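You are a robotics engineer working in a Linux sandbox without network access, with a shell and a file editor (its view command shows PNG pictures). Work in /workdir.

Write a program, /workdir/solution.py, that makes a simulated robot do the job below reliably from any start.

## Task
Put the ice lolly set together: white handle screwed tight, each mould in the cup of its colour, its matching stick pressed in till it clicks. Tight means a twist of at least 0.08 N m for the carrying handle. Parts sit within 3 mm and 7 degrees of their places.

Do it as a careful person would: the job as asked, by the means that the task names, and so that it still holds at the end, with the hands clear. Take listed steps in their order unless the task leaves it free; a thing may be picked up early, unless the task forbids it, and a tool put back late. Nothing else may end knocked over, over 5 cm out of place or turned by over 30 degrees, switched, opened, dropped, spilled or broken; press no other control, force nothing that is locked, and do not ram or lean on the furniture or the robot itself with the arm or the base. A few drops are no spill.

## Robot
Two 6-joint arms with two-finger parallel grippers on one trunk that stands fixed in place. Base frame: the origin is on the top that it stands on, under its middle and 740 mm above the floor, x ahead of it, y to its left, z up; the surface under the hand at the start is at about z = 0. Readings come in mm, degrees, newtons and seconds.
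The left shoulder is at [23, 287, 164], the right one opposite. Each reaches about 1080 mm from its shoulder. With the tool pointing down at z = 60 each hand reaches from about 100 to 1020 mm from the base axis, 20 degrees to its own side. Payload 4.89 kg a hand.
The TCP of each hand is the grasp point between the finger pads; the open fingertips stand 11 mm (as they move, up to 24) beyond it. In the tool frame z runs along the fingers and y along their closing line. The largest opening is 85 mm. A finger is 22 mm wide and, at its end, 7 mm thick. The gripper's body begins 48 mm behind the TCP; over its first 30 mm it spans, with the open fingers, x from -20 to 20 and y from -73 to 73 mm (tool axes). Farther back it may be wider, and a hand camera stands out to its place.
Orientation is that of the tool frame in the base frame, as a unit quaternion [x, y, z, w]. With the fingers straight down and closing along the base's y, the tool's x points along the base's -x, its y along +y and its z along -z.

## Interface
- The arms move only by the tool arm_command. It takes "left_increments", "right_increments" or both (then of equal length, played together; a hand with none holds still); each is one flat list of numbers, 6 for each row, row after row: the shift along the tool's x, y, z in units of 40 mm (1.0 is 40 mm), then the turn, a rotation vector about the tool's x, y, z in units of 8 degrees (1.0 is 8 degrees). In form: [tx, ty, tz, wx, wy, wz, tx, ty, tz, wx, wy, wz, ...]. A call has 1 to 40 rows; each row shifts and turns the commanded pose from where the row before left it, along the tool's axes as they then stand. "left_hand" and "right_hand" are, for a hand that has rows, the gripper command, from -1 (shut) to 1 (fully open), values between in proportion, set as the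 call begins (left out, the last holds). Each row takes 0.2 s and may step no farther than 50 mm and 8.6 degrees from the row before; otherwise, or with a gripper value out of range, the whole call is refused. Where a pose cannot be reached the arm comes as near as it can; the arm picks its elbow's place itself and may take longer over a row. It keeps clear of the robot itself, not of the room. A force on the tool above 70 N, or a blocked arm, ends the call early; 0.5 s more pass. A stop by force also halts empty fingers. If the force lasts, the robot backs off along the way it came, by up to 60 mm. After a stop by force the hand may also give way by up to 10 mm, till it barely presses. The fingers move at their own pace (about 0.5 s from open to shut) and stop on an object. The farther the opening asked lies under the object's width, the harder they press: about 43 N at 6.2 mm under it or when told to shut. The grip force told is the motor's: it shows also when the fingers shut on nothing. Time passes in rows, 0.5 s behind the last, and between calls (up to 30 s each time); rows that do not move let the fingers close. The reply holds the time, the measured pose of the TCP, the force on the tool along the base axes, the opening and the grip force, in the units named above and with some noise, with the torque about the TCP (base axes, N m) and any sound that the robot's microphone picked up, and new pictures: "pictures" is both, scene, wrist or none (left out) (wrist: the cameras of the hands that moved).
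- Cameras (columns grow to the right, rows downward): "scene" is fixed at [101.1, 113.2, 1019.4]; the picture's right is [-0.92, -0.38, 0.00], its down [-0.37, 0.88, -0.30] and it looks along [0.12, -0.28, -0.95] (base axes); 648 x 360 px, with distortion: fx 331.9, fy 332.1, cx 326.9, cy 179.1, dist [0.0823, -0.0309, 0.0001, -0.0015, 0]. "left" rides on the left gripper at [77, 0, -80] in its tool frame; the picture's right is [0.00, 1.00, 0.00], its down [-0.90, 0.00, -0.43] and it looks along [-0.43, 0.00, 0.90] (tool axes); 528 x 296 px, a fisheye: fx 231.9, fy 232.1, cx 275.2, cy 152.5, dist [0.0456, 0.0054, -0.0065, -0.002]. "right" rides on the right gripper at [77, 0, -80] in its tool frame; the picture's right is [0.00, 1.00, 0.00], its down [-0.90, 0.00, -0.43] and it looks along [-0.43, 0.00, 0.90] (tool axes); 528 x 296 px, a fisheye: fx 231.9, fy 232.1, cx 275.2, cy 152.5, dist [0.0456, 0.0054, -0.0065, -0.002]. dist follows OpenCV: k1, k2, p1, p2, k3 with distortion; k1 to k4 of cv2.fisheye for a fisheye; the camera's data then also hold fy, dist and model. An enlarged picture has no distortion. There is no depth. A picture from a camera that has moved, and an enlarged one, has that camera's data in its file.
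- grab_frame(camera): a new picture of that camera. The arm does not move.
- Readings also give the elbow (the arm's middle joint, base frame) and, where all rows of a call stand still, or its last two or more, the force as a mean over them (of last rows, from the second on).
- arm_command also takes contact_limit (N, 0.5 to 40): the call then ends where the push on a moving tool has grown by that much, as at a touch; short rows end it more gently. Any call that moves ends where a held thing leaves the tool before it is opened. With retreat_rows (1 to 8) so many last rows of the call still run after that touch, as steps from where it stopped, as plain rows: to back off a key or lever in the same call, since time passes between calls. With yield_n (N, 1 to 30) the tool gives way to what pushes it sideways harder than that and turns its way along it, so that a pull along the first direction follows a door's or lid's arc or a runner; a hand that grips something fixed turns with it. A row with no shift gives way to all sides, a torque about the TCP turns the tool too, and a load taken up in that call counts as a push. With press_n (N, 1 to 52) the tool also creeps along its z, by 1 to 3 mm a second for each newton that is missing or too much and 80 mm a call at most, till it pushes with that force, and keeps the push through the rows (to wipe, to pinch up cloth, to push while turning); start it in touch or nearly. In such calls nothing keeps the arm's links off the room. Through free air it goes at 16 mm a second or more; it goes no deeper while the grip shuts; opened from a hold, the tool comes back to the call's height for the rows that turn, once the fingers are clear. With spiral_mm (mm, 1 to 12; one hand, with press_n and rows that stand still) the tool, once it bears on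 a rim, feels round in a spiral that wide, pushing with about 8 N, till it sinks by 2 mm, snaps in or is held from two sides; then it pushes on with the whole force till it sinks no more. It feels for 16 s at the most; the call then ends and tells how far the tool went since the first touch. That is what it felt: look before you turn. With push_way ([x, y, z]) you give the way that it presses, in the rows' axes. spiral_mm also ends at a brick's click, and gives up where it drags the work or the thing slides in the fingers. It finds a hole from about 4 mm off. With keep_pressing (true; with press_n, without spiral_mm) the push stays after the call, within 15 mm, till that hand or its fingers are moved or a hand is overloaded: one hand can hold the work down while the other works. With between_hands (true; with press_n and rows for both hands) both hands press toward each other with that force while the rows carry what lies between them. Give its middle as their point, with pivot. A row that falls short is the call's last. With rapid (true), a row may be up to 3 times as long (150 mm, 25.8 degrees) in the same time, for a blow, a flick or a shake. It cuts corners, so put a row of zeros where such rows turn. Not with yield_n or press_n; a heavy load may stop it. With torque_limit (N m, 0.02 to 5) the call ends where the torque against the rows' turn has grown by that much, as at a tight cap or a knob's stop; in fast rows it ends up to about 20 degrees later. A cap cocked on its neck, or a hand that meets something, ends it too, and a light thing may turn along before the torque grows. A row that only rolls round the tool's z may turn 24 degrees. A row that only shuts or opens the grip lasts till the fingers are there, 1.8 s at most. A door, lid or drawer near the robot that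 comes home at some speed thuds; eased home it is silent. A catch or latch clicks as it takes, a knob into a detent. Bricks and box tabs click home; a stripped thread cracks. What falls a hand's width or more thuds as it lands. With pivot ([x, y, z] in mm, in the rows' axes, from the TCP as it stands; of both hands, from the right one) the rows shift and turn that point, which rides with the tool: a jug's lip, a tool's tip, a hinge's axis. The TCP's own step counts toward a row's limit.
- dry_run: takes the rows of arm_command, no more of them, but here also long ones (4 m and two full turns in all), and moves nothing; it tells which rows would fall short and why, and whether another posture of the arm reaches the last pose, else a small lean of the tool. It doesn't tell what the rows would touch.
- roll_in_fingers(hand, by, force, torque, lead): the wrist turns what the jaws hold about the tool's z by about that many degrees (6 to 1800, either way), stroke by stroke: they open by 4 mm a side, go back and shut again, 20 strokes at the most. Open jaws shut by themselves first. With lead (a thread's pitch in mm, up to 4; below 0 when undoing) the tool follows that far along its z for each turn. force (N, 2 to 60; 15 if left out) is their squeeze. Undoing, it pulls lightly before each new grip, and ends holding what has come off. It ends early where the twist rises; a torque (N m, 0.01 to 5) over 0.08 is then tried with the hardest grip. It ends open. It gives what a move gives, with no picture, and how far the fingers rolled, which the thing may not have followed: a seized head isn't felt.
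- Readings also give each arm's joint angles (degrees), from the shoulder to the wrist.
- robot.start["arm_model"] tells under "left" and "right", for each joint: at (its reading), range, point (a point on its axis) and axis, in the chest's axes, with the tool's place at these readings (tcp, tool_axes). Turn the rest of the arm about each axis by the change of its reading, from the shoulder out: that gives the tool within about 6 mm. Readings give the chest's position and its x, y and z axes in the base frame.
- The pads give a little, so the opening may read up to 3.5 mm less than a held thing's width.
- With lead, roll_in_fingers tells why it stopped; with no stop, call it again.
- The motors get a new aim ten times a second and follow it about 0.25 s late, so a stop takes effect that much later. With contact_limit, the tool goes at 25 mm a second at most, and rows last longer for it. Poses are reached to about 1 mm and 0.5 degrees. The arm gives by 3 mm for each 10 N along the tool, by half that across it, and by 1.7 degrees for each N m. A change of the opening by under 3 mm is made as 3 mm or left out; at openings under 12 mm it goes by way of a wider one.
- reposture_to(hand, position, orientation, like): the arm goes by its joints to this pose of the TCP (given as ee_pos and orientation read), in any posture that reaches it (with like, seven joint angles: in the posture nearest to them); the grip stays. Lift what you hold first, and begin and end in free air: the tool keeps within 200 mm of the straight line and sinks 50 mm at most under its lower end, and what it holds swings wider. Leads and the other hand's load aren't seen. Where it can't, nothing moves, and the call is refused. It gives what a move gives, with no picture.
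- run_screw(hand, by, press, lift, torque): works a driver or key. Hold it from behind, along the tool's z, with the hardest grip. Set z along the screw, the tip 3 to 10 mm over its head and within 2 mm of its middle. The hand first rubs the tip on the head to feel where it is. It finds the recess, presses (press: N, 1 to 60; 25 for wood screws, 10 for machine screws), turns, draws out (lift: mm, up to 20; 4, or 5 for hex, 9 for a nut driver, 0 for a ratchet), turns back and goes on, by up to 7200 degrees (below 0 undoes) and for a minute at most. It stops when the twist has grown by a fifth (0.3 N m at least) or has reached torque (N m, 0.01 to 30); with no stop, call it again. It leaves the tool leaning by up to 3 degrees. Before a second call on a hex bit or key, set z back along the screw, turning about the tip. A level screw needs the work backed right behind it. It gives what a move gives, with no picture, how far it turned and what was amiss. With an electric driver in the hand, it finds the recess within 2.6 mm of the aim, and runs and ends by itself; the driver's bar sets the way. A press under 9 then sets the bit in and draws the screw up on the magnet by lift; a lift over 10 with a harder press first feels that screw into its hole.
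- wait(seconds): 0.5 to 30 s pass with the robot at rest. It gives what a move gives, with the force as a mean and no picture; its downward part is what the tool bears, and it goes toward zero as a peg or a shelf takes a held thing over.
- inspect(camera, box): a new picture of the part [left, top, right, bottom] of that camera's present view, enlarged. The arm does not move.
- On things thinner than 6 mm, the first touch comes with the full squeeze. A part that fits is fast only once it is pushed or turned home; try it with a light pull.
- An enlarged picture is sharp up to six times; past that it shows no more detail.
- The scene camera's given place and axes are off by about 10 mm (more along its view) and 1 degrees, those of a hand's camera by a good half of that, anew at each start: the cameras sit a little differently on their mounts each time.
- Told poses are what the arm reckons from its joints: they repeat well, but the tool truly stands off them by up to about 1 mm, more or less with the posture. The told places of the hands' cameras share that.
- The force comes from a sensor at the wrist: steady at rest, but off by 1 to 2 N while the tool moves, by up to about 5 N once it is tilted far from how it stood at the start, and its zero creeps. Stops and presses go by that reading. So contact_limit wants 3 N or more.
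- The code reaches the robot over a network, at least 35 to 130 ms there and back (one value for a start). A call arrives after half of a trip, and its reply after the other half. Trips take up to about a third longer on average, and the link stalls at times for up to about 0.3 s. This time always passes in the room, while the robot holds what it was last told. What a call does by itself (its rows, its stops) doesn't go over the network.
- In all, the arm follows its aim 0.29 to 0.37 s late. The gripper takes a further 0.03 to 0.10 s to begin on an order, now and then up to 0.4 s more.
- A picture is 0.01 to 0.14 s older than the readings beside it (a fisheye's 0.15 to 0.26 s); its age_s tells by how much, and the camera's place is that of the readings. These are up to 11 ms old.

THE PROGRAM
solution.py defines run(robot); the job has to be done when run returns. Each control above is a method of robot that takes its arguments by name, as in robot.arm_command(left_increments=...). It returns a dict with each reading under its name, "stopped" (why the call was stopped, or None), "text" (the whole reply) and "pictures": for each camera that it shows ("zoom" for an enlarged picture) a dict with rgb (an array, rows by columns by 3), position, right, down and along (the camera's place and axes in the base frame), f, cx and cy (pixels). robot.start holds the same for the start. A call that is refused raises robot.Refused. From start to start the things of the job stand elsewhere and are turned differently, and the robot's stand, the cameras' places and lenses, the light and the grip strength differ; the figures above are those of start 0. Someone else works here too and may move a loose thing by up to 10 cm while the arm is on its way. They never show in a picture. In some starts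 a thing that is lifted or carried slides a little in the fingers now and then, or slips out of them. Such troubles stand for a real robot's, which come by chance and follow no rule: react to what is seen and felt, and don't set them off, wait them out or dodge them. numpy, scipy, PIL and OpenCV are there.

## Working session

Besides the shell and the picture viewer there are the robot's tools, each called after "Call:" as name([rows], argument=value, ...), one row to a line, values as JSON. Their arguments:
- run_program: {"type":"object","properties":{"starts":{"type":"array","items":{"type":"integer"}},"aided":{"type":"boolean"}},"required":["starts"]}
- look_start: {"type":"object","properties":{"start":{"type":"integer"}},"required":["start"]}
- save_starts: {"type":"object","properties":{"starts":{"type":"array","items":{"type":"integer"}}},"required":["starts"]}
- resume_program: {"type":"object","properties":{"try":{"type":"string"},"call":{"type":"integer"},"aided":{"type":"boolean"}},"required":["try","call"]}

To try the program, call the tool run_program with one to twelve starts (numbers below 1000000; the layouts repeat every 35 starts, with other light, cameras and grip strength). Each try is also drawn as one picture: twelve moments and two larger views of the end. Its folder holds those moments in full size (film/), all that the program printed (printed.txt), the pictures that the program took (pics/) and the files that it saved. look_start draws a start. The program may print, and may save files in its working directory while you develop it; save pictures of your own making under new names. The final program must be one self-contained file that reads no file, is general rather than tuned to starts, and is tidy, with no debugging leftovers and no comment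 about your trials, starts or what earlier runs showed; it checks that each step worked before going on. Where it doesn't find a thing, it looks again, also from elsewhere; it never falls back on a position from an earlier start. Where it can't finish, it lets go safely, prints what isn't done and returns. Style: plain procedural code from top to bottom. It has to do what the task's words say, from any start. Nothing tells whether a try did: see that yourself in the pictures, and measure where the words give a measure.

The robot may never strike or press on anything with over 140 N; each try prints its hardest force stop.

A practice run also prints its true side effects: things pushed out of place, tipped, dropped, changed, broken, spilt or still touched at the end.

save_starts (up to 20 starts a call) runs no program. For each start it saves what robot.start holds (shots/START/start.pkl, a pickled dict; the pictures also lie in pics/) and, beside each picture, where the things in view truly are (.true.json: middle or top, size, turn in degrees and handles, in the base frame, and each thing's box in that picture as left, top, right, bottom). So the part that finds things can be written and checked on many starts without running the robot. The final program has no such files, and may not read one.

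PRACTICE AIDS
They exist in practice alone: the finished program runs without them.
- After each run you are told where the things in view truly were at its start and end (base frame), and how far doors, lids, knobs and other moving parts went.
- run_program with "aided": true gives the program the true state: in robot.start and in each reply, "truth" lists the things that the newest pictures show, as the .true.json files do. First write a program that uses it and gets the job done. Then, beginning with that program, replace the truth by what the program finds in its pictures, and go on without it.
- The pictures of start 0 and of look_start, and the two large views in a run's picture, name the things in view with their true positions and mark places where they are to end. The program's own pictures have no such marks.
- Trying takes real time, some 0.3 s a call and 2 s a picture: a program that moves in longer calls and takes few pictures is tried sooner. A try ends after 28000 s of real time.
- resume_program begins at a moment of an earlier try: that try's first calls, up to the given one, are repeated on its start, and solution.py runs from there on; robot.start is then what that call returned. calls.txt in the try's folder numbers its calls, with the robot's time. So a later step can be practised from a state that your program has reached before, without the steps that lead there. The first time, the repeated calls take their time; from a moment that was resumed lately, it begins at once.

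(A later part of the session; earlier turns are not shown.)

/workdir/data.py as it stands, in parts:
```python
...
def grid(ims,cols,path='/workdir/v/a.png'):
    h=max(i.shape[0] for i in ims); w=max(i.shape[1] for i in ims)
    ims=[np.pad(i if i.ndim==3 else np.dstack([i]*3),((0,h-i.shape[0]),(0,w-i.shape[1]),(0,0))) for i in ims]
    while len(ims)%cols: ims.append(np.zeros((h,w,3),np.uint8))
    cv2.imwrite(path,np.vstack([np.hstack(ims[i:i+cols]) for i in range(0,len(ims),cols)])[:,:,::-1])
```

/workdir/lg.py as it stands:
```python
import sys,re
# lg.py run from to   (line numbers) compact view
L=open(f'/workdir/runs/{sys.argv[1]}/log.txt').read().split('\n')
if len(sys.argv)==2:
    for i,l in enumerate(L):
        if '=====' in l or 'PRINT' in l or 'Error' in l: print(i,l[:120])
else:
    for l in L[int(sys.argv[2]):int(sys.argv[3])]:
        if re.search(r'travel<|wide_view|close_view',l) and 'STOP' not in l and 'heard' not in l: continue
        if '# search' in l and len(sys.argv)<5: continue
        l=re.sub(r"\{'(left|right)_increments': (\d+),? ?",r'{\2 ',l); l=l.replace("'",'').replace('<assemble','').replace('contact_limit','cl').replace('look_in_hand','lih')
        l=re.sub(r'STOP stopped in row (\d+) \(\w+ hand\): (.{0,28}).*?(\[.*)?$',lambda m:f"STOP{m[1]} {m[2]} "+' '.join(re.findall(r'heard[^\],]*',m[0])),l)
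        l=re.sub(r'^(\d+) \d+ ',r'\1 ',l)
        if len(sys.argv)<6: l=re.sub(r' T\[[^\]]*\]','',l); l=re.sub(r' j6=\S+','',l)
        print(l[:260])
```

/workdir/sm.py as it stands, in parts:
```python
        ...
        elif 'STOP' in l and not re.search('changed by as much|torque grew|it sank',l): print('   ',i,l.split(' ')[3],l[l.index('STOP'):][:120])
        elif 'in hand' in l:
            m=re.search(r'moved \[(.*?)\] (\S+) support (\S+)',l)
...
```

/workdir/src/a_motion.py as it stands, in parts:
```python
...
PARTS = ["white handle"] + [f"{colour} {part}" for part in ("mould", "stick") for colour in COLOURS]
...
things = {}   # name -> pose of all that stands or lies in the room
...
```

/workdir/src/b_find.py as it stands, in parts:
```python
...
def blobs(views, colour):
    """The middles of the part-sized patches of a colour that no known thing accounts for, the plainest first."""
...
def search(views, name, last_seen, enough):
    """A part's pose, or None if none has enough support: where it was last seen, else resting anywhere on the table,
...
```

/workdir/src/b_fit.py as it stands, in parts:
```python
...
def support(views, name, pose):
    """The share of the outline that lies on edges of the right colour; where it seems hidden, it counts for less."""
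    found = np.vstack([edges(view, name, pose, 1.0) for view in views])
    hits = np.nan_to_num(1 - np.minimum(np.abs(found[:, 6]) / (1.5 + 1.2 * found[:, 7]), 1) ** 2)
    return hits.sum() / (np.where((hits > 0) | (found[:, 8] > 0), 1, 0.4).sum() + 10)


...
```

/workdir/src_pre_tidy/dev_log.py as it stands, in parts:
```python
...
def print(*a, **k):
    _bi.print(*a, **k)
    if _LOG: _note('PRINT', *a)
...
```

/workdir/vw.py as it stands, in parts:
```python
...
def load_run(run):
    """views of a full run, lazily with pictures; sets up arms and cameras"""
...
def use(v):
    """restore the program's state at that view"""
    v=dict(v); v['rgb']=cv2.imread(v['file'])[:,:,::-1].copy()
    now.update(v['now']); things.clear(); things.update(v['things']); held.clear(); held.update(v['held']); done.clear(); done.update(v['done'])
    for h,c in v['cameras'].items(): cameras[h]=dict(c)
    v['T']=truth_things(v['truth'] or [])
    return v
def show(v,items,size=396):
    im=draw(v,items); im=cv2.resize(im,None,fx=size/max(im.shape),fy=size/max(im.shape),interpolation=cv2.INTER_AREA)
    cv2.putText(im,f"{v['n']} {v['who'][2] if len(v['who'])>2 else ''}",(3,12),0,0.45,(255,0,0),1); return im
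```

```bash
cd /workdir && cat > t30.py <<'EOF'
# grip force dips while told to be shut
import glob,re,sys
for d in sorted(glob.glob('runs/018*')+glob.glob('runs/02[1-9]*')):
    try: L=open(d+'/log.txt').read().split('\n')
    except OSError: continue
    shut={'l':False,'r':False}
    for i,l in enumerate(L):
        m=re.search(r"'(left|right)_hand': (\S+?)[,}]",l)
        if m: shut[m[1][0]]=float(m[2])<-0.99
        for h,w,g in re.findall(r" ([lr]):\[[^\]]*\] F\[[^\]]*\] T\[[^\]]*\] w(\S+) g(\S+)",l):
            if shut[h] and (float(g)<25 or (float(w)<2.5 and 'STOP' in l)): print(d[5:],i,l.split(' ')[3],'w',w,'g',g,'STOP' in l and l[l.index('STOP'):][:70],re.findall('heard[^\]]*',l))
EOF
python3 t30.py
```

```text
018_start140 135 travel<tour<look_round w 0.0 g 23.1 STOP stopped in row 6 (left hand): the held thing left the tool; the c ["heard: thud', 'stopped in row 6 (left hand): the held thing left the tool; the commanded pose is now the measured one'"]
018_start140 137 recover<_run_code w 0.0 g 23.6 False []
018_start140 138 travel<tour<look_round w 0.0 g 23.6 False []
018_start140 140 travel<tour<look_round w 0.0 g 23.8 False []
018_start140 142 travel<tour<look_round w 0.0 g 23.8 False []
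018_start140 144 travel<tour<look_round w 0.0 g 23.5 False []
018_start140 146 travel<park<tour w 0.0 g 23.4 False []
018_start140 362 set_opening<grip<pick_up w 4.2 g 24.9 False []
018_start140 448 slide<raise_hand<lift w 4.2 g 24.3 False []
018_start140 491 travel<meet<hand_over w 4.2 g 24.7 False []
018_start140 535 set_opening<grip<pick_up w 4.2 g 24.3 False []
018_start140 536 slide<raise_hand<lift w 4.2 g 24.9 False []
018_start140 579 travel<meet<hand_over w 4.2 g 24.5 False []
018_start142 264 slide<lift<assemble w 0.0 g 23.4 STOP stopped in row 1 (left hand): the held thing left the tool; the c []
018_start142 265 slide<raise_hand<lift w 0.0 g 23.1 False []
018_start142 267 recover<_run_code w 0.0 g 23.3 False []
018_start142 268 slide<raise_hand<recover w 0.0 g 23.8 False []
018_start142 269 travel<tour<look_round w 0.0 g 23.6 False []
018_start142 271 travel<tour<look_round w 0.0 g 23.9 False []
018_start142 273 travel<tour<look_round w 0.0 g 23.5 False []
018_start142 275 travel<tour<look_round w 0.0 g 23.6 False []
018_start142 277 travel<park<tour w 0.0 g 23.6 False []
018_start142 478 slide<raise_hand<lift w 0.0 g 24.8 STOP stopped in row 5 (right hand): the held thing left the tool; the  []
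018_start142 480 recover<_run_code w 0.0 g 24.9 False []
018_start142 481 slide<raise_hand<recover w 0.0 g 24.7 False []
018_start142 482 travel<tour<look_round w 0.0 g 24.9 False []
018_start142 484 travel<tour<look_round w 0.0 g 24.8 False []
018_start142 486 travel<tour<look_round w 0.0 g 24.6 False []
018_start146 62 set_opening<grip<hand_over w 30.0 g 24.5 False []
018_start146 73 slide<set_in<assemble w 30.0 g 24.9 False []
018_start146 76 screw_tight<assemble<assemble w 30.0 g 24.8 False []
018_start146 82 twist<screw_tight<assemble w 29.5 g 24.8 False []
018_start146 93 set_opening<screw_tight<assemble w 29.5 g 24.3 False []
018_start146 99 set_opening<screw_tight<assemble w 30.0 g 24.5 False []
018_start146 100 twist<screw_tight<assemble w 30.0 g 24.9 False []
018_start146 101 twist<screw_tight<assemble w 30.0 g 24.7 False []
018_start146 118 set_opening<grip<pick_up w 36.0 g 24.8 False []
018_start146 120 slide<raise_hand<lift w 36.0 g 24.6 False []
018_start146 124 slide<aim<set_in w 36.0 g 24.4 False []
018_start146 128 slide<set_in<assemble w 36.0 g 24.9 False []
018_start146 129 slide<set_in<assemble w 36.0 g 24.8 False []
018_start146 130 slide<set_in<assemble w 36.0 g 24.6 STOP stopped in row 11 (left hand): the force on the tool changed by a []
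018_start146 147 set_opening<grip<pick_up w 36.8 g 24.6 False []
018_start146 148 slide<lift<assemble w 36.8 g 24.7 False []
018_start146 149 slide<raise_hand<lift w 36.8 g 24.7 False []
018_start146 152 travel<aim<set_in w 36.8 g 24.5 False []
018_start146 153 slide<aim<set_in w 36.8 g 24.7 False []
018_start146 159 slide<set_in<assemble w 36.8 g 24.2 STOP stopped in row 11 (right hand): the force on the tool changed by  []
018_start146 177 slide<lift<assemble w 36.4 g 24.9 False []
018_start146 181 travel<aim<set_in w 36.4 g 24.8 False []
018_start146 187 slide<set_in<assemble w 36.4 g 24.9 False []
018_start146 189 slide<set_in<assemble w 36.4 g 24.2 STOP stopped in row 11 (left hand): the force on the tool changed by a []
018_start146 206 set_opening<grip<pick_up w 36.8 g 24.4 False []
018_start146 207 slide<lift<assemble w 36.8 g 24.7 False []
018_start146 208 slide<raise_hand<lift w 36.8 g 24.9 False []
018_start146 211 travel<aim<set_in w 36.8 g 24.8 False []
018_start146 212 slide<aim<set_in w 36.8 g 24.9 False []
018_start146 216 slide<set_in<assemble w 36.8 g 24.7 False []
018_start146 217 slide<set_in<assemble w 36.8 g 24.8 False []
018_start146 218 slide<set_in<assemble w 36.8 g 24.8 STOP stopped in row 10 (left hand): the force on the tool changed by a []
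018_start146 234 set_opening<grip<pick_up w 36.0 g 24.6 False []
018_start146 235 slide<lift<assemble w 36.0 g 24.6 False []
018_start146 236 slide<raise_hand<lift w 36.0 g 24.7 False []
018_start146 239 travel<aim<set_in w 36.0 g 24.5 False []
018_start146 240 slide<aim<set_in w 36.0 g 24.2 False []
018_start146 244 slide<set_in<assemble w 36.0 g 24.5 False []
018_start146 245 slide<set_in<assemble w 36.0 g 24.7 False []
018_start146 246 slide<set_in<assemble w 36.0 g 24.6 STOP stopped in row 11 (left hand): the force on the tool changed by a []
018_start146 263 slide<lift<assemble w 36.8 g 24.9 False []
018_start146 264 slide<raise_hand<lift w 36.8 g 24.6 False []
018_start146 267 travel<aim<set_in w 36.8 g 24.4 False []
018_start146 268 slide<aim<set_in w 36.8 g 24.2 False []
018_start146 272 slide<set_in<assemble w 36.8 g 24.8 False []
018_start146 273 slide<set_in<assemble w 36.8 g 24.4 False []
018_start146 274 slide<set_in<assemble w 36.8 g 24.5 STOP stopped in row 11 (left hand): the force on the tool changed by a []
018_start146 291 set_opening<grip<pick_up w 12.0 g 24.5 False []
018_start146 292 slide<lift<assemble w 12.0 g 24.6 False []
018_start146 293 slide<raise_hand<lift w 12.0 g 24.2 False []
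018_start146 296 travel<aim<set_in w 12.0 g 24.8 False []
018_start146 297 slide<aim<set_in w 12.0 g 24.7 False []
018_start146 302 slide<set_in<assemble w 12.0 g 24.8 False []
018_start146 304 slide<set_in<assemble w 12.0 g 24.5 STOP stopped in row 22 (right hand): the force on the tool changed by  []
018_start146 305 press<press_home<assemble w 12.0 g 24.6 False []
018_start146 322 set_opening<grip<pick_up w 4.0 g 21.2 False []
018_start146 323 slide<raise_hand<lift w 4.0 g 20.8 False []
018_start146 325 travel<meet<hand_over w 4.0 g 21.4 False []
018_start146 332 set_opening<grip<hand_over w 18.0 g 24.7 False []
018_start146 338 travel<aim<set_in w 18.0 g 24.8 False []
018_start146 345 slide<set_in<assemble w 18.0 g 24.9 False []
018_start146 363 set_opening<grip<pick_up w 4.0 g 21.4 False []
018_start146 364 slide<raise_hand<lift w 4.0 g 20.8 False []
018_start146 366 travel<meet<hand_over w 4.0 g 20.8 False []
018_start146 373 set_opening<grip<hand_over w 18.0 g 24.5 False []
018_start146 380 travel<aim<set_in w 18.0 g 24.4 False []
018_start146 381 slide<aim<set_in w 18.0 g 24.8 False []
018_start146 386 slide<set_in<assemble w 18.0 g 24.9 False []
018_start146 387 slide<set_in<assemble w 18.0 g 24.8 False []
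018_start146 388 slide<set_in<assemble w 18.0 g 24.8 STOP stopped in row 22 (left hand): the force on the tool changed by a ['heard: snap\', "stopped in row 22 (left hand): the force on the tool changed by as much as was asked; the commanded pose now lies on the row\'s line, as far along as the tool got"']
018_start146 405 set_opening<grip<pick_up w 12.0 g 24.8 False []
018_start146 406 slide<lift<assemble w 12.0 g 24.4 False []
018_start146 407 slide<raise_hand<lift w 12.0 g 24.9 False []
018_start146 410 travel<aim<set_in w 0.0 g 20.2 STOP stopped in row 21 (right hand): the held thing left the tool; the ["heard: thud', 'stopped in row 21 (right hand): the held thing left the tool; the commanded pose is now the measured one'"]
018_start146 412 recover<_run_code w 0.0 g 20.0 False []
018_start146 413 travel<tour<look_round w 0.0 g 20.1 False []
018_start146 415 travel<tour<look_round w 0.0 g 20.7 False []
018_start146 417 travel<tour<look_round w 0.0 g 20.4 False []
018_start146 419 travel<tour<look_round w 0.0 g 20.3 False []
018_start146 421 travel<park<tour w 0.0 g 20.3 False []
018_start146 453 set_opening<grip<pick_up w 4.0 g 21.5 False []
018_start146 454 slide<raise_hand<lift w 4.0 g 21.4 False []
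018_start146 456 travel<meet<hand_over w 4.0 g 21.2 False []
018_start146 463 set_opening<grip<hand_over w 18.0 g 24.8 False []
018_start146 470 slide<aim<set_in w 18.0 g 24.6 False []
018_start146 475 slide<set_in<assemble w 18.0 g 24.4 False []
018_start146 476 slide<set_in<assemble w 18.0 g 24.7 False []
018_start146 494 set_opening<grip<pick_up w 4.0 g 21.1 False []
018_start146 495 slide<raise_hand<lift w 4.0 g 21.4 False []
018_start146 497 travel<meet<hand_over w 4.0 g 20.5 False []
018_start146 504 set_opening<grip<hand_over w 18.0 g 24.8 False []
018_start146 516 slide<set_in<assemble w 18.0 g 24.7 False []
018_start146 518 slide<set_in<assemble w 18.0 g 24.0 STOP stopped in row 22 (left hand): the force on the tool changed by a ['heard: snap\', "stopped in row 22 (left hand): the force on the tool changed by as much as was asked; the commanded pose now lies on the row\'s line, as far along as the tool got"']
018_start146 535 set_opening<grip<pick_up w 11.5 g 24.9 False []
018_start146 536 slide<raise_hand<lift w 11.5 g 24.7 False []
018_start146 538 travel<meet<hand_over w 11.5 g 24.8 False []
018_start146 551 travel<aim<set_in w 12.0 g 24.9 False []
018_start146 559 slide<set_in<assemble w 12.0 g 24.9 STOP stopped in row 21 (left hand): the force on the tool changed by a ['heard: snap\', "stopped in row 21 (left hand): the force on the tool changed by as much as was asked; the commanded pose now lies on the row\'s line, as far along as the tool got"']
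018_start147 184 travel<aim<set_in w 35.7 g 24.8 False []
018_start147 185 slide<aim<set_in w 35.7 g 24.5 False []
018_start147 191 slide<set_in<assemble w 35.7 g 24.2 STOP stopped in row 4 (left hand): the force on the tool changed by as []
018_start147 192 press<set_in<assemble w 35.7 g 24.9 STOP stopped in row 3 (left hand): it sank and bears again, or is held []
018_start147 359 set_opening<grip<pick_up w 4.1 g 22.6 False []
018_start147 360 slide<raise_hand<lift w 4.1 g 23.2 False []
018_start147 362 travel<meet<hand_over w 4.1 g 23.2 False []
018_start147 430 set_opening<grip<pick_up w 4.1 g 23.0 False []
018_start147 431 slide<raise_hand<lift w 4.1 g 23.1 False []
018_start147 433 travel<meet<hand_over w 4.1 g 22.6 False []
018_start147 471 set_opening<grip<pick_up w 4.1 g 23.7 False []
018_start147 472 slide<raise_hand<lift w 4.1 g 22.4 False []
018_start147 474 travel<meet<hand_over w 4.1 g 23.3 False []
018_start147 517 set_opening<grip<pick_up w 4.1 g 23.8 False []
018_start147 518 slide<raise_hand<lift w 4.1 g 23.3 False []
018_start147 520 travel<meet<hand_over w 4.1 g 23.4 False []
018_start147 558 set_opening<grip<pick_up w 4.1 g 23.3 False []
018_start147 559 slide<raise_hand<lift w 4.1 g 22.8 False []
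018_start147 561 travel<meet<hand_over w 4.1 g 23.0 False []
018_start153 511 slide<raise_hand<lift w 0.0 g 32.7 STOP stopped in row 5 (left hand): the held thing left the tool; the c []
018_start155 53 set_opening<grip<pick_up w 14.4 g 24.0 False []
018_start155 54 slide<raise_hand<lift w 14.4 g 24.2 False []
018_start155 56 travel<meet<hand_over w 14.4 g 24.2 False []
018_start155 63 set_opening<grip<hand_over w 29.5 g 23.6 False []
018_start155 69 travel<aim<set_in w 29.5 g 23.5 False []
018_start155 70 slide<aim<set_in w 29.5 g 23.5 False []
018_start155 74 slide<set_in<assemble w 29.5 g 23.0 False []
018_start155 75 slide<set_in<assemble w 29.5 g 23.2 False []
018_start155 76 slide<set_in<assemble w 29.5 g 24.1 STOP stopped in row 7 (left hand): the force on the tool changed by as []
018_start155 77 screw_tight<assemble<assemble w 29.5 g 24.2 False []
018_start155 82 set_opening<screw_tight<assemble w 29.5 g 23.5 False []
018_start155 83 twist<screw_tight<assemble w 29.5 g 23.9 False []
018_start155 88 set_opening<screw_tight<assemble w 29.5 g 23.7 False []
018_start155 89 twist<screw_tight<assemble w 29.5 g 24.0 False []
018_start155 94 set_opening<screw_tight<assemble w 29.2 g 23.9 False []
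018_start155 95 twist<screw_tight<assemble w 29.2 g 23.7 STOP stopped in row 18 (left hand): the torque grew by the amount aske []
018_start155 100 set_opening<screw_tight<assemble w 29.5 g 23.5 False []
018_start155 101 twist<screw_tight<assemble w 29.5 g 24.1 False []
018_start155 102 twist<screw_tight<assemble w 29.2 g 23.9 False []
018_start155 103 twist<screw_tight<assemble w 29.2 g 23.7 False []
018_start155 120 set_opening<grip<pick_up w 36.0 g 23.8 False []
018_start155 121 slide<lift<assemble w 36.0 g 23.5 False []
018_start155 122 slide<raise_hand<lift w 36.0 g 23.7 False []
018_start155 125 travel<aim<set_in w 36.0 g 24.3 False []
018_start155 126 slide<aim<set_in w 36.0 g 23.8 False []
018_start155 130 recover<_run_code w 36.0 g 23.7 False []
018_start155 131 slide<raise_hand<recover w 36.0 g 23.7 False []
018_start155 132 travel<tour<look_round w 36.0 g 23.8 False []
018_start155 134 travel<tour<look_round w 36.0 g 23.9 False []
018_start155 136 travel<tour<look_round w 36.0 g 23.7 False []
018_start155 138 travel<tour<look_round w 36.0 g 24.0 False []
018_start155 140 travel<park<tour w 36.0 g 23.3 False []
018_start155 165 slide<lift<assemble w 36.0 g 24.0 False []
018_start155 169 travel<aim<set_in w 36.0 g 24.4 False []
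018_start155 170 slide<aim<set_in w 36.0 g 23.4 False []
018_start155 174 slide<aim<set_in w 36.0 g 23.7 False []
018_start155 178 slide<set_in<assemble w 36.0 g 23.6 False []
018_start155 179 slide<set_in<assemble w 36.0 g 23.2 False []
018_start155 180 slide<set_in<assemble w 36.0 g 23.8 STOP stopped in row 6 (right hand): the force on the tool changed by a []
018_start155 181 press<set_in<assemble w 35.6 g 23.5 False []
018_start155 198 set_opening<grip<pick_up w 36.7 g 23.4 False []
018_start155 199 slide<lift<assemble w 36.7 g 24.5 False []
018_start155 200 slide<raise_hand<lift w 36.7 g 23.8 False []
018_start155 203 travel<aim<set_in w 36.7 g 23.6 False []
018_start155 204 slide<aim<set_in w 36.7 g 24.2 False []
018_start155 208 slide<set_in<assemble w 36.7 g 24.5 False []
018_start155 209 slide<set_in<assemble w 36.7 g 23.6 False []
018_start155 210 slide<set_in<assemble w 36.7 g 23.9 STOP stopped in row 11 (left hand): the force on the tool changed by a []
018_start155 226 set_opening<grip<pick_up w 35.6 g 23.7 False []
018_start155 227 slide<lift<assemble w 35.6 g 24.1 False []
018_start155 228 slide<raise_hand<lift w 35.6 g 23.1 False []
018_start155 231 travel<aim<set_in w 35.6 g 23.5 False []
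018_start155 232 slide<aim<set_in w 35.6 g 24.1 False []
018_start155 236 slide<aim<set_in w 35.6 g 23.6 False []
018_start155 240 slide<set_in<assemble w 35.6 g 23.3 False []
018_start155 241 slide<set_in<assemble w 35.6 g 23.9 False []
018_start155 242 slide<set_in<assemble w 35.6 g 23.7 STOP stopped in row 11 (left hand): the force on the tool changed by a []
018_start155 258 set_opening<grip<pick_up w 36.0 g 23.7 False []
018_start155 259 slide<lift<assemble w 36.0 g 23.7 False []
< truncated lines 206-1065 >
... 36.9 g 23.6 STOP stopped in row 11 (left hand): the force on the tool changed by a []
022_start207 323 set_opening<grip<pick_up w 12.2 g 23.7 False []
022_start207 324 lift<assemble<assemble w 12.2 g 23.9 False []
022_start207 325 slide<raise_hand<lift w 12.2 g 23.8 False []
022_start207 328 travel<aim<set_in w 12.2 g 23.5 False []
022_start207 333 slide<set_in<assemble w 12.2 g 23.6 False []
022_start207 334 slide<set_in<assemble w 12.2 g 23.6 False []
022_start207 335 slide<set_in<assemble w 12.2 g 24.0 STOP stopped in row 22 (right hand): the force on the tool changed by  ['heard: snap\', "stopped in row 22 (right hand): the force on the tool changed by as much as was asked; the commanded pose now lies on the row\'s line, as far along as the tool got"']
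022_start207 351 set_opening<grip<pick_up w 4.2 g 20.5 False []
022_start207 352 lift<assemble<assemble w 4.2 g 20.7 False []
022_start207 353 slide<raise_hand<lift w 4.2 g 20.8 False []
022_start207 355 travel<meet<hand_over w 4.2 g 20.1 False []
022_start207 362 set_opening<grip<hand_over w 17.9 g 23.7 False []
022_start207 368 travel<aim<set_in w 17.9 g 24.0 False []
022_start207 373 slide<set_in<assemble w 17.9 g 23.5 False []
022_start207 374 slide<set_in<assemble w 17.9 g 24.3 False []
022_start207 375 slide<set_in<assemble w 17.9 g 24.1 STOP stopped in row 21 (left hand): the force on the tool changed by a ['heard: snap\', "stopped in row 21 (left hand): the force on the tool changed by as much as was asked; the commanded pose now lies on the row\'s line, as far along as the tool got"']
022_start207 393 set_opening<grip<pick_up w 4.2 g 20.3 False []
022_start207 394 lift<assemble<assemble w 4.2 g 20.7 False []
022_start207 395 slide<raise_hand<lift w 4.2 g 19.9 False []
022_start207 397 travel<meet<hand_over w 4.2 g 20.1 False []
022_start207 398 travel<meet<hand_over w 4.2 g 20.6 False []
022_start207 406 travel<meet<hand_over w 4.2 g 20.1 False []
022_start207 413 set_opening<grip<hand_over w 17.9 g 23.6 False []
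022_start207 419 travel<aim<set_in w 17.9 g 24.3 False []
022_start207 424 slide<set_in<assemble w 17.9 g 23.7 False []
022_start207 425 slide<set_in<assemble w 17.9 g 24.2 False []
022_start207 426 slide<set_in<assemble w 17.9 g 23.5 STOP stopped in row 22 (left hand): the force on the tool changed by a ['heard: snap\', "stopped in row 22 (left hand): the force on the tool changed by as much as was asked; the commanded pose now lies on the row\'s line, as far along as the tool got"']
022_start207 443 set_opening<grip<pick_up w 4.2 g 20.4 False []
022_start207 444 lift<assemble<assemble w 4.2 g 19.3 False []
022_start207 445 slide<raise_hand<lift w 4.2 g 19.8 False []
022_start207 447 travel<meet<hand_over w 4.2 g 20.1 False []
022_start207 454 set_opening<grip<hand_over w 17.9 g 23.9 False []
022_start207 460 travel<aim<set_in w 17.9 g 23.9 False []
022_start207 461 travel<aim<set_in w 17.9 g 24.1 False []
022_start207 466 slide<set_in<assemble w 17.9 g 23.5 False []
022_start207 467 slide<set_in<assemble w 17.9 g 24.2 False []
022_start207 468 slide<set_in<assemble w 17.9 g 24.1 STOP stopped in row 22 (left hand): the force on the tool changed by a ['heard: snap\', "stopped in row 22 (left hand): the force on the tool changed by as much as was asked; the commanded pose now lies on the row\'s line, as far along as the tool got"']
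022_start207 485 set_opening<grip<pick_up w 4.2 g 20.7 False []
022_start207 486 lift<assemble<assemble w 4.2 g 19.7 False []
022_start207 487 slide<raise_hand<lift w 4.2 g 19.8 False []
022_start207 489 travel<meet<hand_over w 4.2 g 20.3 False []
022_start207 496 set_opening<grip<hand_over w 17.9 g 24.1 False []
022_start207 502 travel<aim<set_in w 17.9 g 23.5 False []
022_start207 507 slide<set_in<assemble w 17.9 g 23.8 False []
022_start207 508 slide<set_in<assemble w 17.9 g 23.6 False []
022_start207 509 slide<set_in<assemble w 17.9 g 23.7 STOP stopped in row 22 (left hand): the force on the tool changed by a ['heard: snap\', "stopped in row 22 (left hand): the force on the tool changed by as much as was asked; the commanded pose now lies on the row\'s line, as far along as the tool got"']
022_start207 526 set_opening<grip<pick_up w 4.2 g 20.4 False []
022_start207 527 lift<assemble<assemble w 4.2 g 20.1 False []
022_start207 528 slide<raise_hand<lift w 4.2 g 20.2 False []
022_start207 530 travel<meet<hand_over w 4.2 g 19.9 False []
022_start207 537 set_opening<grip<hand_over w 17.9 g 24.3 False []
022_start207 543 travel<aim<set_in w 17.9 g 24.0 False []
022_start207 548 slide<set_in<assemble w 17.9 g 23.8 False []
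022_start207 549 slide<set_in<assemble w 17.9 g 23.9 False []
022_start207 550 slide<set_in<assemble w 17.9 g 24.1 STOP stopped in row 22 (left hand): the force on the tool changed by a ['heard: snap\', "stopped in row 22 (left hand): the force on the tool changed by as much as was asked; the commanded pose now lies on the row\'s line, as far along as the tool got"']
022_start209 52 set_opening<grip<pick_up w 14.4 g 21.7 False []
022_start209 53 lift<assemble<assemble w 14.4 g 21.6 False []
022_start209 54 slide<raise_hand<lift w 14.4 g 21.7 False []
022_start209 56 travel<meet<hand_over w 14.4 g 21.8 False []
022_start209 63 set_opening<grip<hand_over w 29.6 g 21.8 False []
022_start209 69 travel<aim<set_in w 29.6 g 21.6 False []
022_start209 73 slide<aim<set_in w 29.6 g 21.4 False []
022_start209 77 slide<set_in<assemble w 29.6 g 21.8 False []
022_start209 78 slide<set_in<assemble w 29.6 g 22.2 False []
022_start209 79 slide<set_in<assemble w 29.6 g 21.4 STOP stopped in row 7 (right hand): the force on the tool changed by a []
022_start209 80 screw_tight<assemble<assemble w 29.6 g 22.2 False []
022_start209 84 set_opening<grip_knob<screw_tight w 29.6 g 22.1 False []
022_start209 88 set_opening<grip_knob<screw_tight w 29.6 g 21.9 False []
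022_start209 89 twist<screw_tight<assemble w 29.6 g 21.2 False []
022_start209 93 set_opening<grip_knob<screw_tight w 29.6 g 21.7 False []
022_start209 97 set_opening<grip_knob<screw_tight w 29.6 g 22.0 False []
022_start209 98 twist<screw_tight<assemble w 29.6 g 21.9 False []
022_start209 102 set_opening<grip_knob<screw_tight w 29.6 g 22.2 False []
022_start209 106 set_opening<grip_knob<screw_tight w 30.0 g 21.8 False []
022_start209 107 twist<screw_tight<assemble w 29.6 g 21.9 STOP stopped in row 27 (right hand): the torque grew by the amount ask []
022_start209 111 set_opening<grip_knob<screw_tight w 29.3 g 21.7 False []
022_start209 115 set_opening<grip_knob<screw_tight w 29.3 g 21.6 False []
022_start209 116 twist<screw_tight<assemble w 29.3 g 22.2 False []
022_start209 117 twist<screw_tight<assemble w 28.9 g 21.6 False []
022_start209 134 set_opening<grip<pick_up w 36.5 g 21.9 False []
022_start209 135 lift<assemble<assemble w 36.5 g 21.8 False []
022_start209 136 slide<raise_hand<lift w 36.5 g 21.9 False []
022_start209 139 travel<aim<set_in w 36.5 g 21.5 False []
022_start209 143 slide<aim<set_in w 36.5 g 21.7 False []
022_start209 147 slide<set_in<assemble w 36.5 g 22.3 False []
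022_start209 148 slide<set_in<assemble w 36.5 g 22.2 False []
022_start209 149 slide<set_in<assemble w 36.5 g 21.8 STOP stopped in row 11 (left hand): the force on the tool changed by a []
022_start209 166 set_opening<grip<pick_up w 36.9 g 21.9 False []
022_start209 167 lift<assemble<assemble w 36.9 g 22.0 False []
022_start209 168 slide<raise_hand<lift w 36.9 g 21.8 False []
022_start209 171 travel<aim<set_in w 36.9 g 22.1 False []
022_start209 175 slide<aim<set_in w 36.9 g 22.0 False []
022_start209 179 slide<set_in<assemble w 36.9 g 21.8 False []
022_start209 180 slide<set_in<assemble w 36.9 g 22.0 False []
022_start209 181 slide<set_in<assemble w 36.9 g 21.6 STOP stopped in row 11 (left hand): the force on the tool changed by a []
022_start209 197 set_opening<grip<pick_up w 36.5 g 22.0 False []
022_start209 198 lift<assemble<assemble w 36.5 g 21.5 False []
022_start209 199 slide<raise_hand<lift w 36.5 g 21.8 False []
022_start209 202 travel<aim<set_in w 36.5 g 21.3 False []
022_start209 206 slide<aim<set_in w 35.9 g 21.5 False []
022_start209 210 slide<set_in<assemble w 35.9 g 21.1 False []
022_start209 211 slide<set_in<assemble w 35.9 g 22.2 False []
022_start209 212 slide<set_in<assemble w 35.9 g 21.5 STOP stopped in row 11 (left hand): the force on the tool changed by a []
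022_start209 228 set_opening<grip<pick_up w 36.5 g 21.8 False []
022_start209 229 lift<assemble<assemble w 36.5 g 22.2 False []
022_start209 230 slide<raise_hand<lift w 36.5 g 21.7 False []
022_start209 233 travel<aim<set_in w 36.5 g 21.8 False []
022_start209 237 slide<aim<set_in w 36.5 g 22.0 False []
022_start209 241 slide<set_in<assemble w 36.5 g 21.5 False []
022_start209 242 slide<set_in<assemble w 36.5 g 21.6 False []
022_start209 243 slide<set_in<assemble w 36.5 g 21.8 STOP stopped in row 11 (left hand): the force on the tool changed by a []
022_start209 259 set_opening<grip<pick_up w 36.9 g 22.1 False []
022_start209 260 lift<assemble<assemble w 36.9 g 21.9 False []
022_start209 261 slide<raise_hand<lift w 36.9 g 22.1 False []
022_start209 264 travel<aim<set_in w 36.9 g 21.7 False []
022_start209 268 slide<aim<set_in w 36.9 g 22.2 False []
022_start209 272 slide<set_in<assemble w 36.9 g 21.7 False []
022_start209 273 slide<set_in<assemble w 36.9 g 20.8 False []
022_start209 274 slide<set_in<assemble w 36.9 g 21.5 STOP stopped in row 11 (left hand): the force on the tool changed by a []
022_start209 290 set_opening<grip<pick_up w 35.9 g 21.1 False []
022_start209 291 lift<assemble<assemble w 35.9 g 21.2 False []
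022_start209 292 slide<raise_hand<lift w 35.9 g 21.5 False []
022_start209 295 travel<aim<set_in w 35.9 g 22.3 False []
022_start209 299 slide<aim<set_in w 35.9 g 21.7 False []
022_start209 303 slide<set_in<assemble w 35.9 g 21.4 False []
022_start209 304 slide<set_in<assemble w 35.9 g 21.5 False []
022_start209 305 slide<set_in<assemble w 35.9 g 21.3 STOP stopped in row 11 (left hand): the force on the tool changed by a []
022_start209 322 set_opening<grip<pick_up w 4.0 g 18.1 False []
022_start209 323 lift<assemble<assemble w 4.0 g 17.8 False []
022_start209 324 slide<raise_hand<lift w 4.0 g 18.3 False []
022_start209 326 travel<meet<hand_over w 4.0 g 18.4 False []
022_start209 333 set_opening<grip<hand_over w 18.1 g 22.0 False []
022_start209 339 travel<aim<set_in w 18.1 g 22.1 False []
022_start209 344 slide<set_in<assemble w 18.1 g 21.5 False []
022_start209 345 slide<set_in<assemble w 18.1 g 21.6 False []
022_start209 346 slide<set_in<assemble w 18.1 g 22.0 STOP stopped in row 22 (left hand): the force on the tool changed by a ['heard: snap\', "stopped in row 22 (left hand): the force on the tool changed by as much as was asked; the commanded pose now lies on the row\'s line, as far along as the tool got"']
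022_start209 363 set_opening<grip<pick_up w 4.0 g 18.5 False []
022_start209 364 lift<assemble<assemble w 4.0 g 18.1 False []
022_start209 365 slide<raise_hand<lift w 4.0 g 17.8 False []
022_start209 367 travel<meet<hand_over w 4.0 g 18.0 False []
022_start209 374 set_opening<grip<hand_over w 18.4 g 21.6 False []
022_start209 380 travel<aim<set_in w 18.1 g 22.3 False []
022_start209 385 slide<set_in<assemble w 18.1 g 21.1 False []
022_start209 386 slide<set_in<assemble w 18.1 g 21.8 False []
022_start209 387 slide<set_in<assemble w 18.1 g 21.2 STOP stopped in row 22 (left hand): the force on the tool changed by a ['heard: snap\', "stopped in row 22 (left hand): the force on the tool changed by as much as was asked; the commanded pose now lies on the row\'s line, as far along as the tool got"']
022_start209 404 set_opening<grip<pick_up w 4.0 g 18.3 False []
022_start209 405 lift<assemble<assemble w 4.0 g 18.0 False []
022_start209 406 slide<raise_hand<lift w 4.0 g 17.6 False []
022_start209 408 travel<meet<hand_over w 4.0 g 18.2 False []
022_start209 415 set_opening<grip<hand_over w 18.1 g 21.9 False []
022_start209 421 travel<aim<set_in w 18.1 g 21.6 False []
022_start209 426 slide<set_in<assemble w 18.1 g 21.7 False []
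022_start209 427 slide<set_in<assemble w 18.1 g 21.9 False []
022_start209 428 slide<set_in<assemble w 18.1 g 22.1 STOP stopped in row 22 (left hand): the force on the tool changed by a ['heard: snap\', "stopped in row 22 (left hand): the force on the tool changed by as much as was asked; the commanded pose now lies on the row\'s line, as far along as the tool got"']
022_start209 445 set_opening<grip<pick_up w 4.0 g 18.7 False []
022_start209 446 lift<assemble<assemble w 4.0 g 18.2 False []
022_start209 447 slide<raise_hand<lift w 4.0 g 18.4 False []
022_start209 449 travel<meet<hand_over w 4.0 g 18.0 False []
022_start209 456 set_opening<grip<hand_over w 18.1 g 21.5 False []
022_start209 462 travel<aim<set_in w 18.1 g 22.1 False []
022_start209 467 slide<set_in<assemble w 18.1 g 22.0 False []
022_start209 468 slide<set_in<assemble w 18.1 g 21.5 False []
022_start209 469 slide<set_in<assemble w 18.1 g 21.8 STOP stopped in row 21 (left hand): the force on the tool changed by a ['heard: snap\', "stopped in row 21 (left hand): the force on the tool changed by as much as was asked; the commanded pose now lies on the row\'s line, as far along as the tool got"']
022_start209 486 set_opening<grip<pick_up w 4.0 g 18.6 False []
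022_start209 487 lift<assemble<assemble w 4.0 g 18.0 False []
022_start209 488 slide<raise_hand<lift w 4.0 g 18.2 False []
022_start209 490 travel<meet<hand_over w 4.0 g 18.6 False []
022_start209 497 set_opening<grip<hand_over w 18.1 g 21.3 False []
022_start209 503 travel<aim<set_in w 18.1 g 22.1 False []
022_start209 508 slide<set_in<assemble w 18.1 g 21.7 False []
022_start209 509 slide<set_in<assemble w 18.1 g 21.5 False []
022_start209 510 slide<set_in<assemble w 18.1 g 21.6 STOP stopped in row 22 (left hand): the force on the tool changed by a ['heard: snap\', "stopped in row 22 (left hand): the force on the tool changed by as much as was asked; the commanded pose now lies on the row\'s line, as far along as the tool got"']
022_start209 527 set_opening<grip<pick_up w 4.0 g 18.3 False []
022_start209 528 lift<assemble<assemble w 4.0 g 18.5 False []
022_start209 529 slide<raise_hand<lift w 4.0 g 18.0 False []
022_start209 531 travel<meet<hand_over w 4.0 g 18.1 False []
022_start209 538 set_opening<grip<hand_over w 18.1 g 22.2 False []
022_start209 544 travel<aim<set_in w 18.1 g 21.8 False []
022_start209 549 slide<set_in<assemble w 18.1 g 21.3 False []
022_start209 550 slide<set_in<assemble w 18.1 g 22.0 False []
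022_start209 551 slide<set_in<assemble w 18.1 g 21.4 STOP stopped in row 22 (left hand): the force on the tool changed by a ['heard: snap\', "stopped in row 22 (left hand): the force on the tool changed by as much as was asked; the commanded pose now lies on the row\'s line, as far along as the tool got"']/workdir/t30.py:11: SyntaxWarning: invalid escape sequence '\]'
  if shut[h] and (float(g)<25 or (float(w)<2.5 and 'STOP' in l)): print(d[5:],i,l.split(' ')[3],'w',w,'g',g,'STOP' in l and l[l.index('STOP'):][:70],re.findall('heard[^\]]*',l))
```

```bash
cd /workdir && sed -i 's/float(g)<25 or (float(w)<2.5 and .STOP. in l)/float(g)<14/; s/re.findall(.heard/re.findall(r\x27heard/' t30.py && python3 t30.py | cut -c1-170 | head -20; python3 - <<'EOF'
s=open('/workdir/sm.py').read()
s=s.replace("elif 'in hand' in l:","elif '# in hand' in l:")
open('/workdir/sm.py','w').write(s)
EOF
python3 sm.py 022_start20[789] | cut -c1-170 | head -20; python3 lg.py 022_start208 62 125 | grep -v 'set_opening\|slide<grip_knob\|twist<grip_knob' | cut -c1-190
```

```text
022_start206 54 lift<assemble<assemble w 14.5 g 3.6 False []
022_start207 587
    402 in hand True orange stick [28.2, -0.4, 16.4] moved [0.5, -0.4, 6.3] 9.4 support 0.84 err [-0.3, -0.9, -0.9] tilt 54.1/54.0
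    585 The set is put together.
022_start208 584
    582 The set is put together.
022_start209 588
    586 The set is put together.
46 116.4 slide<hand_over  {1 } l:[420.1, -86.8, 188.9] F[3.5, 1.9, 1.5] w52.3 g0.1  
47 118.8 slide<hand_over  {9 cl: 4} l:[419.5, -117.5, 165.1] F[3.9, 1.9, 1.4] w52.3 g0.1  
50 123.2 slide<back_off<hand_over  {4 } r:[419.1, -218.4, 190.9] F[-1.3, -0.8, 0.3] w34.7 g0.0  
   # in hand True white handle [0.5, -0.5, 55.2] moved [0.7, -0.5, 0.5] 0.4 support 0.86 err [-0.2, -1.0, -0.2] tilt 50.8/50.0
   # stand moved [-0.1, -0.1] 0.0 support 0.85 err [-0.6, 0.3] yaw -0.2
   # in hand True white handle [0.6, -0.9, 54.7] moved [0.1, -0.4, -0.5] 0.1 support 0.80 err [0.4, 0.1, -0.3] tilt 0.0/0.0
56 139.7 slide<aim<set_in  {4 } l:[204.3, -100.4, 174.2] F[0.1, 0.3, 0.0] w29.6 g35.4  
   # stand moved [-0.2, 0.3] -0.1 support 0.83 err [-0.3, 0.0] yaw -0.3
   # in hand True white handle [0.8, -1.1, 54.8] moved [0.3, -0.2, 0.2] 0.1 support 0.76 err [0.5, -0.2, -0.6] tilt 0.4/0.0
58 140.9 slide<set_in  {1 } l:[204.4, -100.6, 174.2] F[-0.1, 0.6, 0.0] w29.6 g35.7  
59 141.9 slide<set_in  {2 } l:[204.4, -100.7, 158.6] F[0.0, 0.3, -0.1] w29.6 g36.2  
60 143.9 slide<set_in  {10 cl: 5} l:[205.3, -100.9, 146.3] F[1.6, 0.6, 0.9] w29.6 g35.7 STOP7 the force on the tool change 
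61 148.5 screw_tight  {20 press_n: 8, torque_limit: 0.15} l:[205.6, -101.1, 145.7] F[-3.1, -1.7, 7.3] w29.6 g36.2  
70 167.3 twist<screw_tight  {30 press_n: 10, torque_limit: 0.15} l:[206.5, -102.0, 141.8] F[-2.4, 2.6, 9.9] w29.6 g35.6  
79 187.0 twist<screw_tight  {30 press_n: 10, torque_limit: 0.15} l:[207.4, -103.4, 141.7] F[0.1, -6.9, 10.6] w29.6 g35.5  
88 206.1 twist<screw_tight  {30 press_n: 10, torque_limit: 0.15} l:[206.9, -102.7, 141.9] F[0.8, 0.5, 0.9] w29.2 g35.4 STOP27 the torque grew by the amoun 
97 220.4 twist<screw_tight  {6 press_n: 12} l:[206.9, -102.1, 142.9] F[-1.5, 0.1, 11.8] w29.2 g34.7  
99 223.6 slide<back_off  {3 } l:[206.9, -101.5, 182.9] F[-0.2, 0.1, 0.0] w44.5 g0.1  
100 224.6 slide<raise_hand  {2 } l:[206.9, -101.4, 193.2] F[0.1, 0.3, 0.2] w44.5 g0.1  
   # stand moved [-1.0, 0.9] -17.4 support 0.81 err [-0.2, -0.7] yaw 0.3
   # in place True white handle support 0.73 err [-0.2, -0.7, -0.0] tilt 0.0/0.0
```

```bash
cd /workdir && cat t14.py; sed -n 1,40p t24.py; ls runs/022_start206 runs/022_start206/pics | head -20
```

```text
exec(open('vw.py').read())
vs=load_run(sys.argv[1]); ims=[]
for n in map(int,sys.argv[2:]):
    v=use(next(v for v in vs if v['n']==n))
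    ims.append(show(v,[(a,tool_pose(h)@b) for h,(a,b) in held.items()] if os.environ.get('D') else [],size=int(os.environ.get('S',396))))
grid(ims,int(os.environ.get('C',4)))
exec(open('vw.py').read())
ims=[]
for run,n in (('021_start179',100),('021_start196',101)):
    v=use(next(v for v in load_run(run) if v['n']==n)); T=v['T']['stand']; P=fit([v],'stand',T,(20,20,.001,.001,.001,.001),reaches=(2,1.5,1,1))
    print([round(support([v],'cups',P@turn(z=a)),2) for a in np.arange(-4,4.1,1)])
    im=draw(v,[('stand',P)],scale=2,reach=2); 
    f=edges(v,'cups',P,2.); px=(project(v,f[:,:3]+np.nan_to_num(f[:,6:7])*f[:,3:6])+0.5)*2-0.5
    for p,r in zip(px,f):
        if np.isfinite(r[6]): cv2.circle(im,(int(p[0]),int(p[1])),1,(0,0,0),-1)
    c=px.mean(0).astype(int); ims.append(im[max(c[1]-340,0):max(c[1]-340,0)+680,100:960])
cv2.imwrite('v/a.png',np.hstack(ims)[:,:,::-1])
runs/022_start206:
calls.txt
film
film.png
log.txt
pics
printed.txt
solution.py
start.pkl
views.pkl

runs/022_start206/pics:
000_left.json
000_left.png
000_right.json
000_right.png
000_scene.json
000_scene.png
006_left.json
006_left.png
```

```bash
cd /workdir && cat vw.py && cat > t31.py <<'EOF'
exec(open('vw.py').read())
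vs=load_run('022_start206')
print([(v['n'],v['who'][2][:6]) for v in vs if 100<v['n']<135])
sel=[use(v) for v in vs if 100<v['n']<118]
T={}
for v in sel: T.update(v['T'])
P=T['white handle']; print(np.round(P[:3],2))
print('support',[round(support([v],'white handle',P),2) for v in sel], support(sel,'white handle',P))
for n in PARTS: things.pop(n,None)
print(blobs(sel,'white'))
grid([show(v,[],size=396) for v in sel],3)
EOF
python3 t31.py
```

```text
exec(open('dv.py').read())
import sys
def load_run(run):
    """views of a full run, lazily with pictures; sets up arms and cameras"""
    d=f'/workdir/runs/{run}'; st=load_start(d); now.clear(); now.update(st); load_arms(st)
    vs=[]
    with open(d+'/views.pkl','rb') as f:
        while True:
            try: vs.append(pickle.load(f))
            except EOFError: break
    pics=sorted((p for p in glob.glob(d+'/pics/*.png') if re.search(r'\d+_(left|right|zoom)\.png$',p)),key=lambda p:(int(os.path.basename(p).split('_')[0]),p))
    assert len(pics)>=len(vs),(len(pics),len(vs))
    for v,p in zip(vs,pics): v['file']=p
    return vs
def use(v):
    """restore the program's state at that view"""
    v=dict(v); v['rgb']=cv2.imread(v['file'])[:,:,::-1].copy()
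    now.update(v['now']); things.clear(); things.update(v['things']); held.clear(); held.update(v['held']); done.clear(); done.update(v['done'])
    for h,c in v['cameras'].items(): cameras[h]=dict(c)
    v['T']=truth_things(v['truth'] or [])
    return v
def show(v,items,size=396):
    im=draw(v,items); im=cv2.resize(im,None,fx=size/max(im.shape),fy=size/max(im.shape),interpolation=cv2.INTER_AREA)
    cv2.putText(im,f"{v['n']} {v['who'][2] if len(v['who'])>2 else ''}",(3,12),0,0.45,(255,0,0),1); return im
[(101, 'look_r'), (103, 'look_r'), (105, 'look_r'), (107, 'look_r'), (110, 'look_r'), (112, 'look_r'), (114, 'look_r'), (116, 'look_r'), (118, 'look_r'), (120, 'look_r'), (122, 'look_r'), (124, 'look_r'), (127, 'look_r'), (129, 'look_r'), (131, 'look_r'), (133, 'look_r')]
[[-1.00e-02  9.60e-01 -2.90e-01  2.73e+02]
 [ 2.00e-02  2.90e-01  9.60e-01 -3.12e+02]
 [ 1.00e+00 -0.00e+00 -2.00e-02  1.60e+01]]
support [np.float64(0.01), np.float64(0.0), np.float64(0.0), np.float64(0.0), np.float64(0.0), np.float64(0.0), np.float64(0.0), np.float64(0.0)] 0.0023751948017269784
[[ 567 -227   89]
 [ 294  -31   44]
 [ 504  151  161]
 [ 126  403   35]
 [ 658 -374   98]
 [ 658  340   53]
 [  -7  -66  161]
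 [ 658 -521   53]]
```

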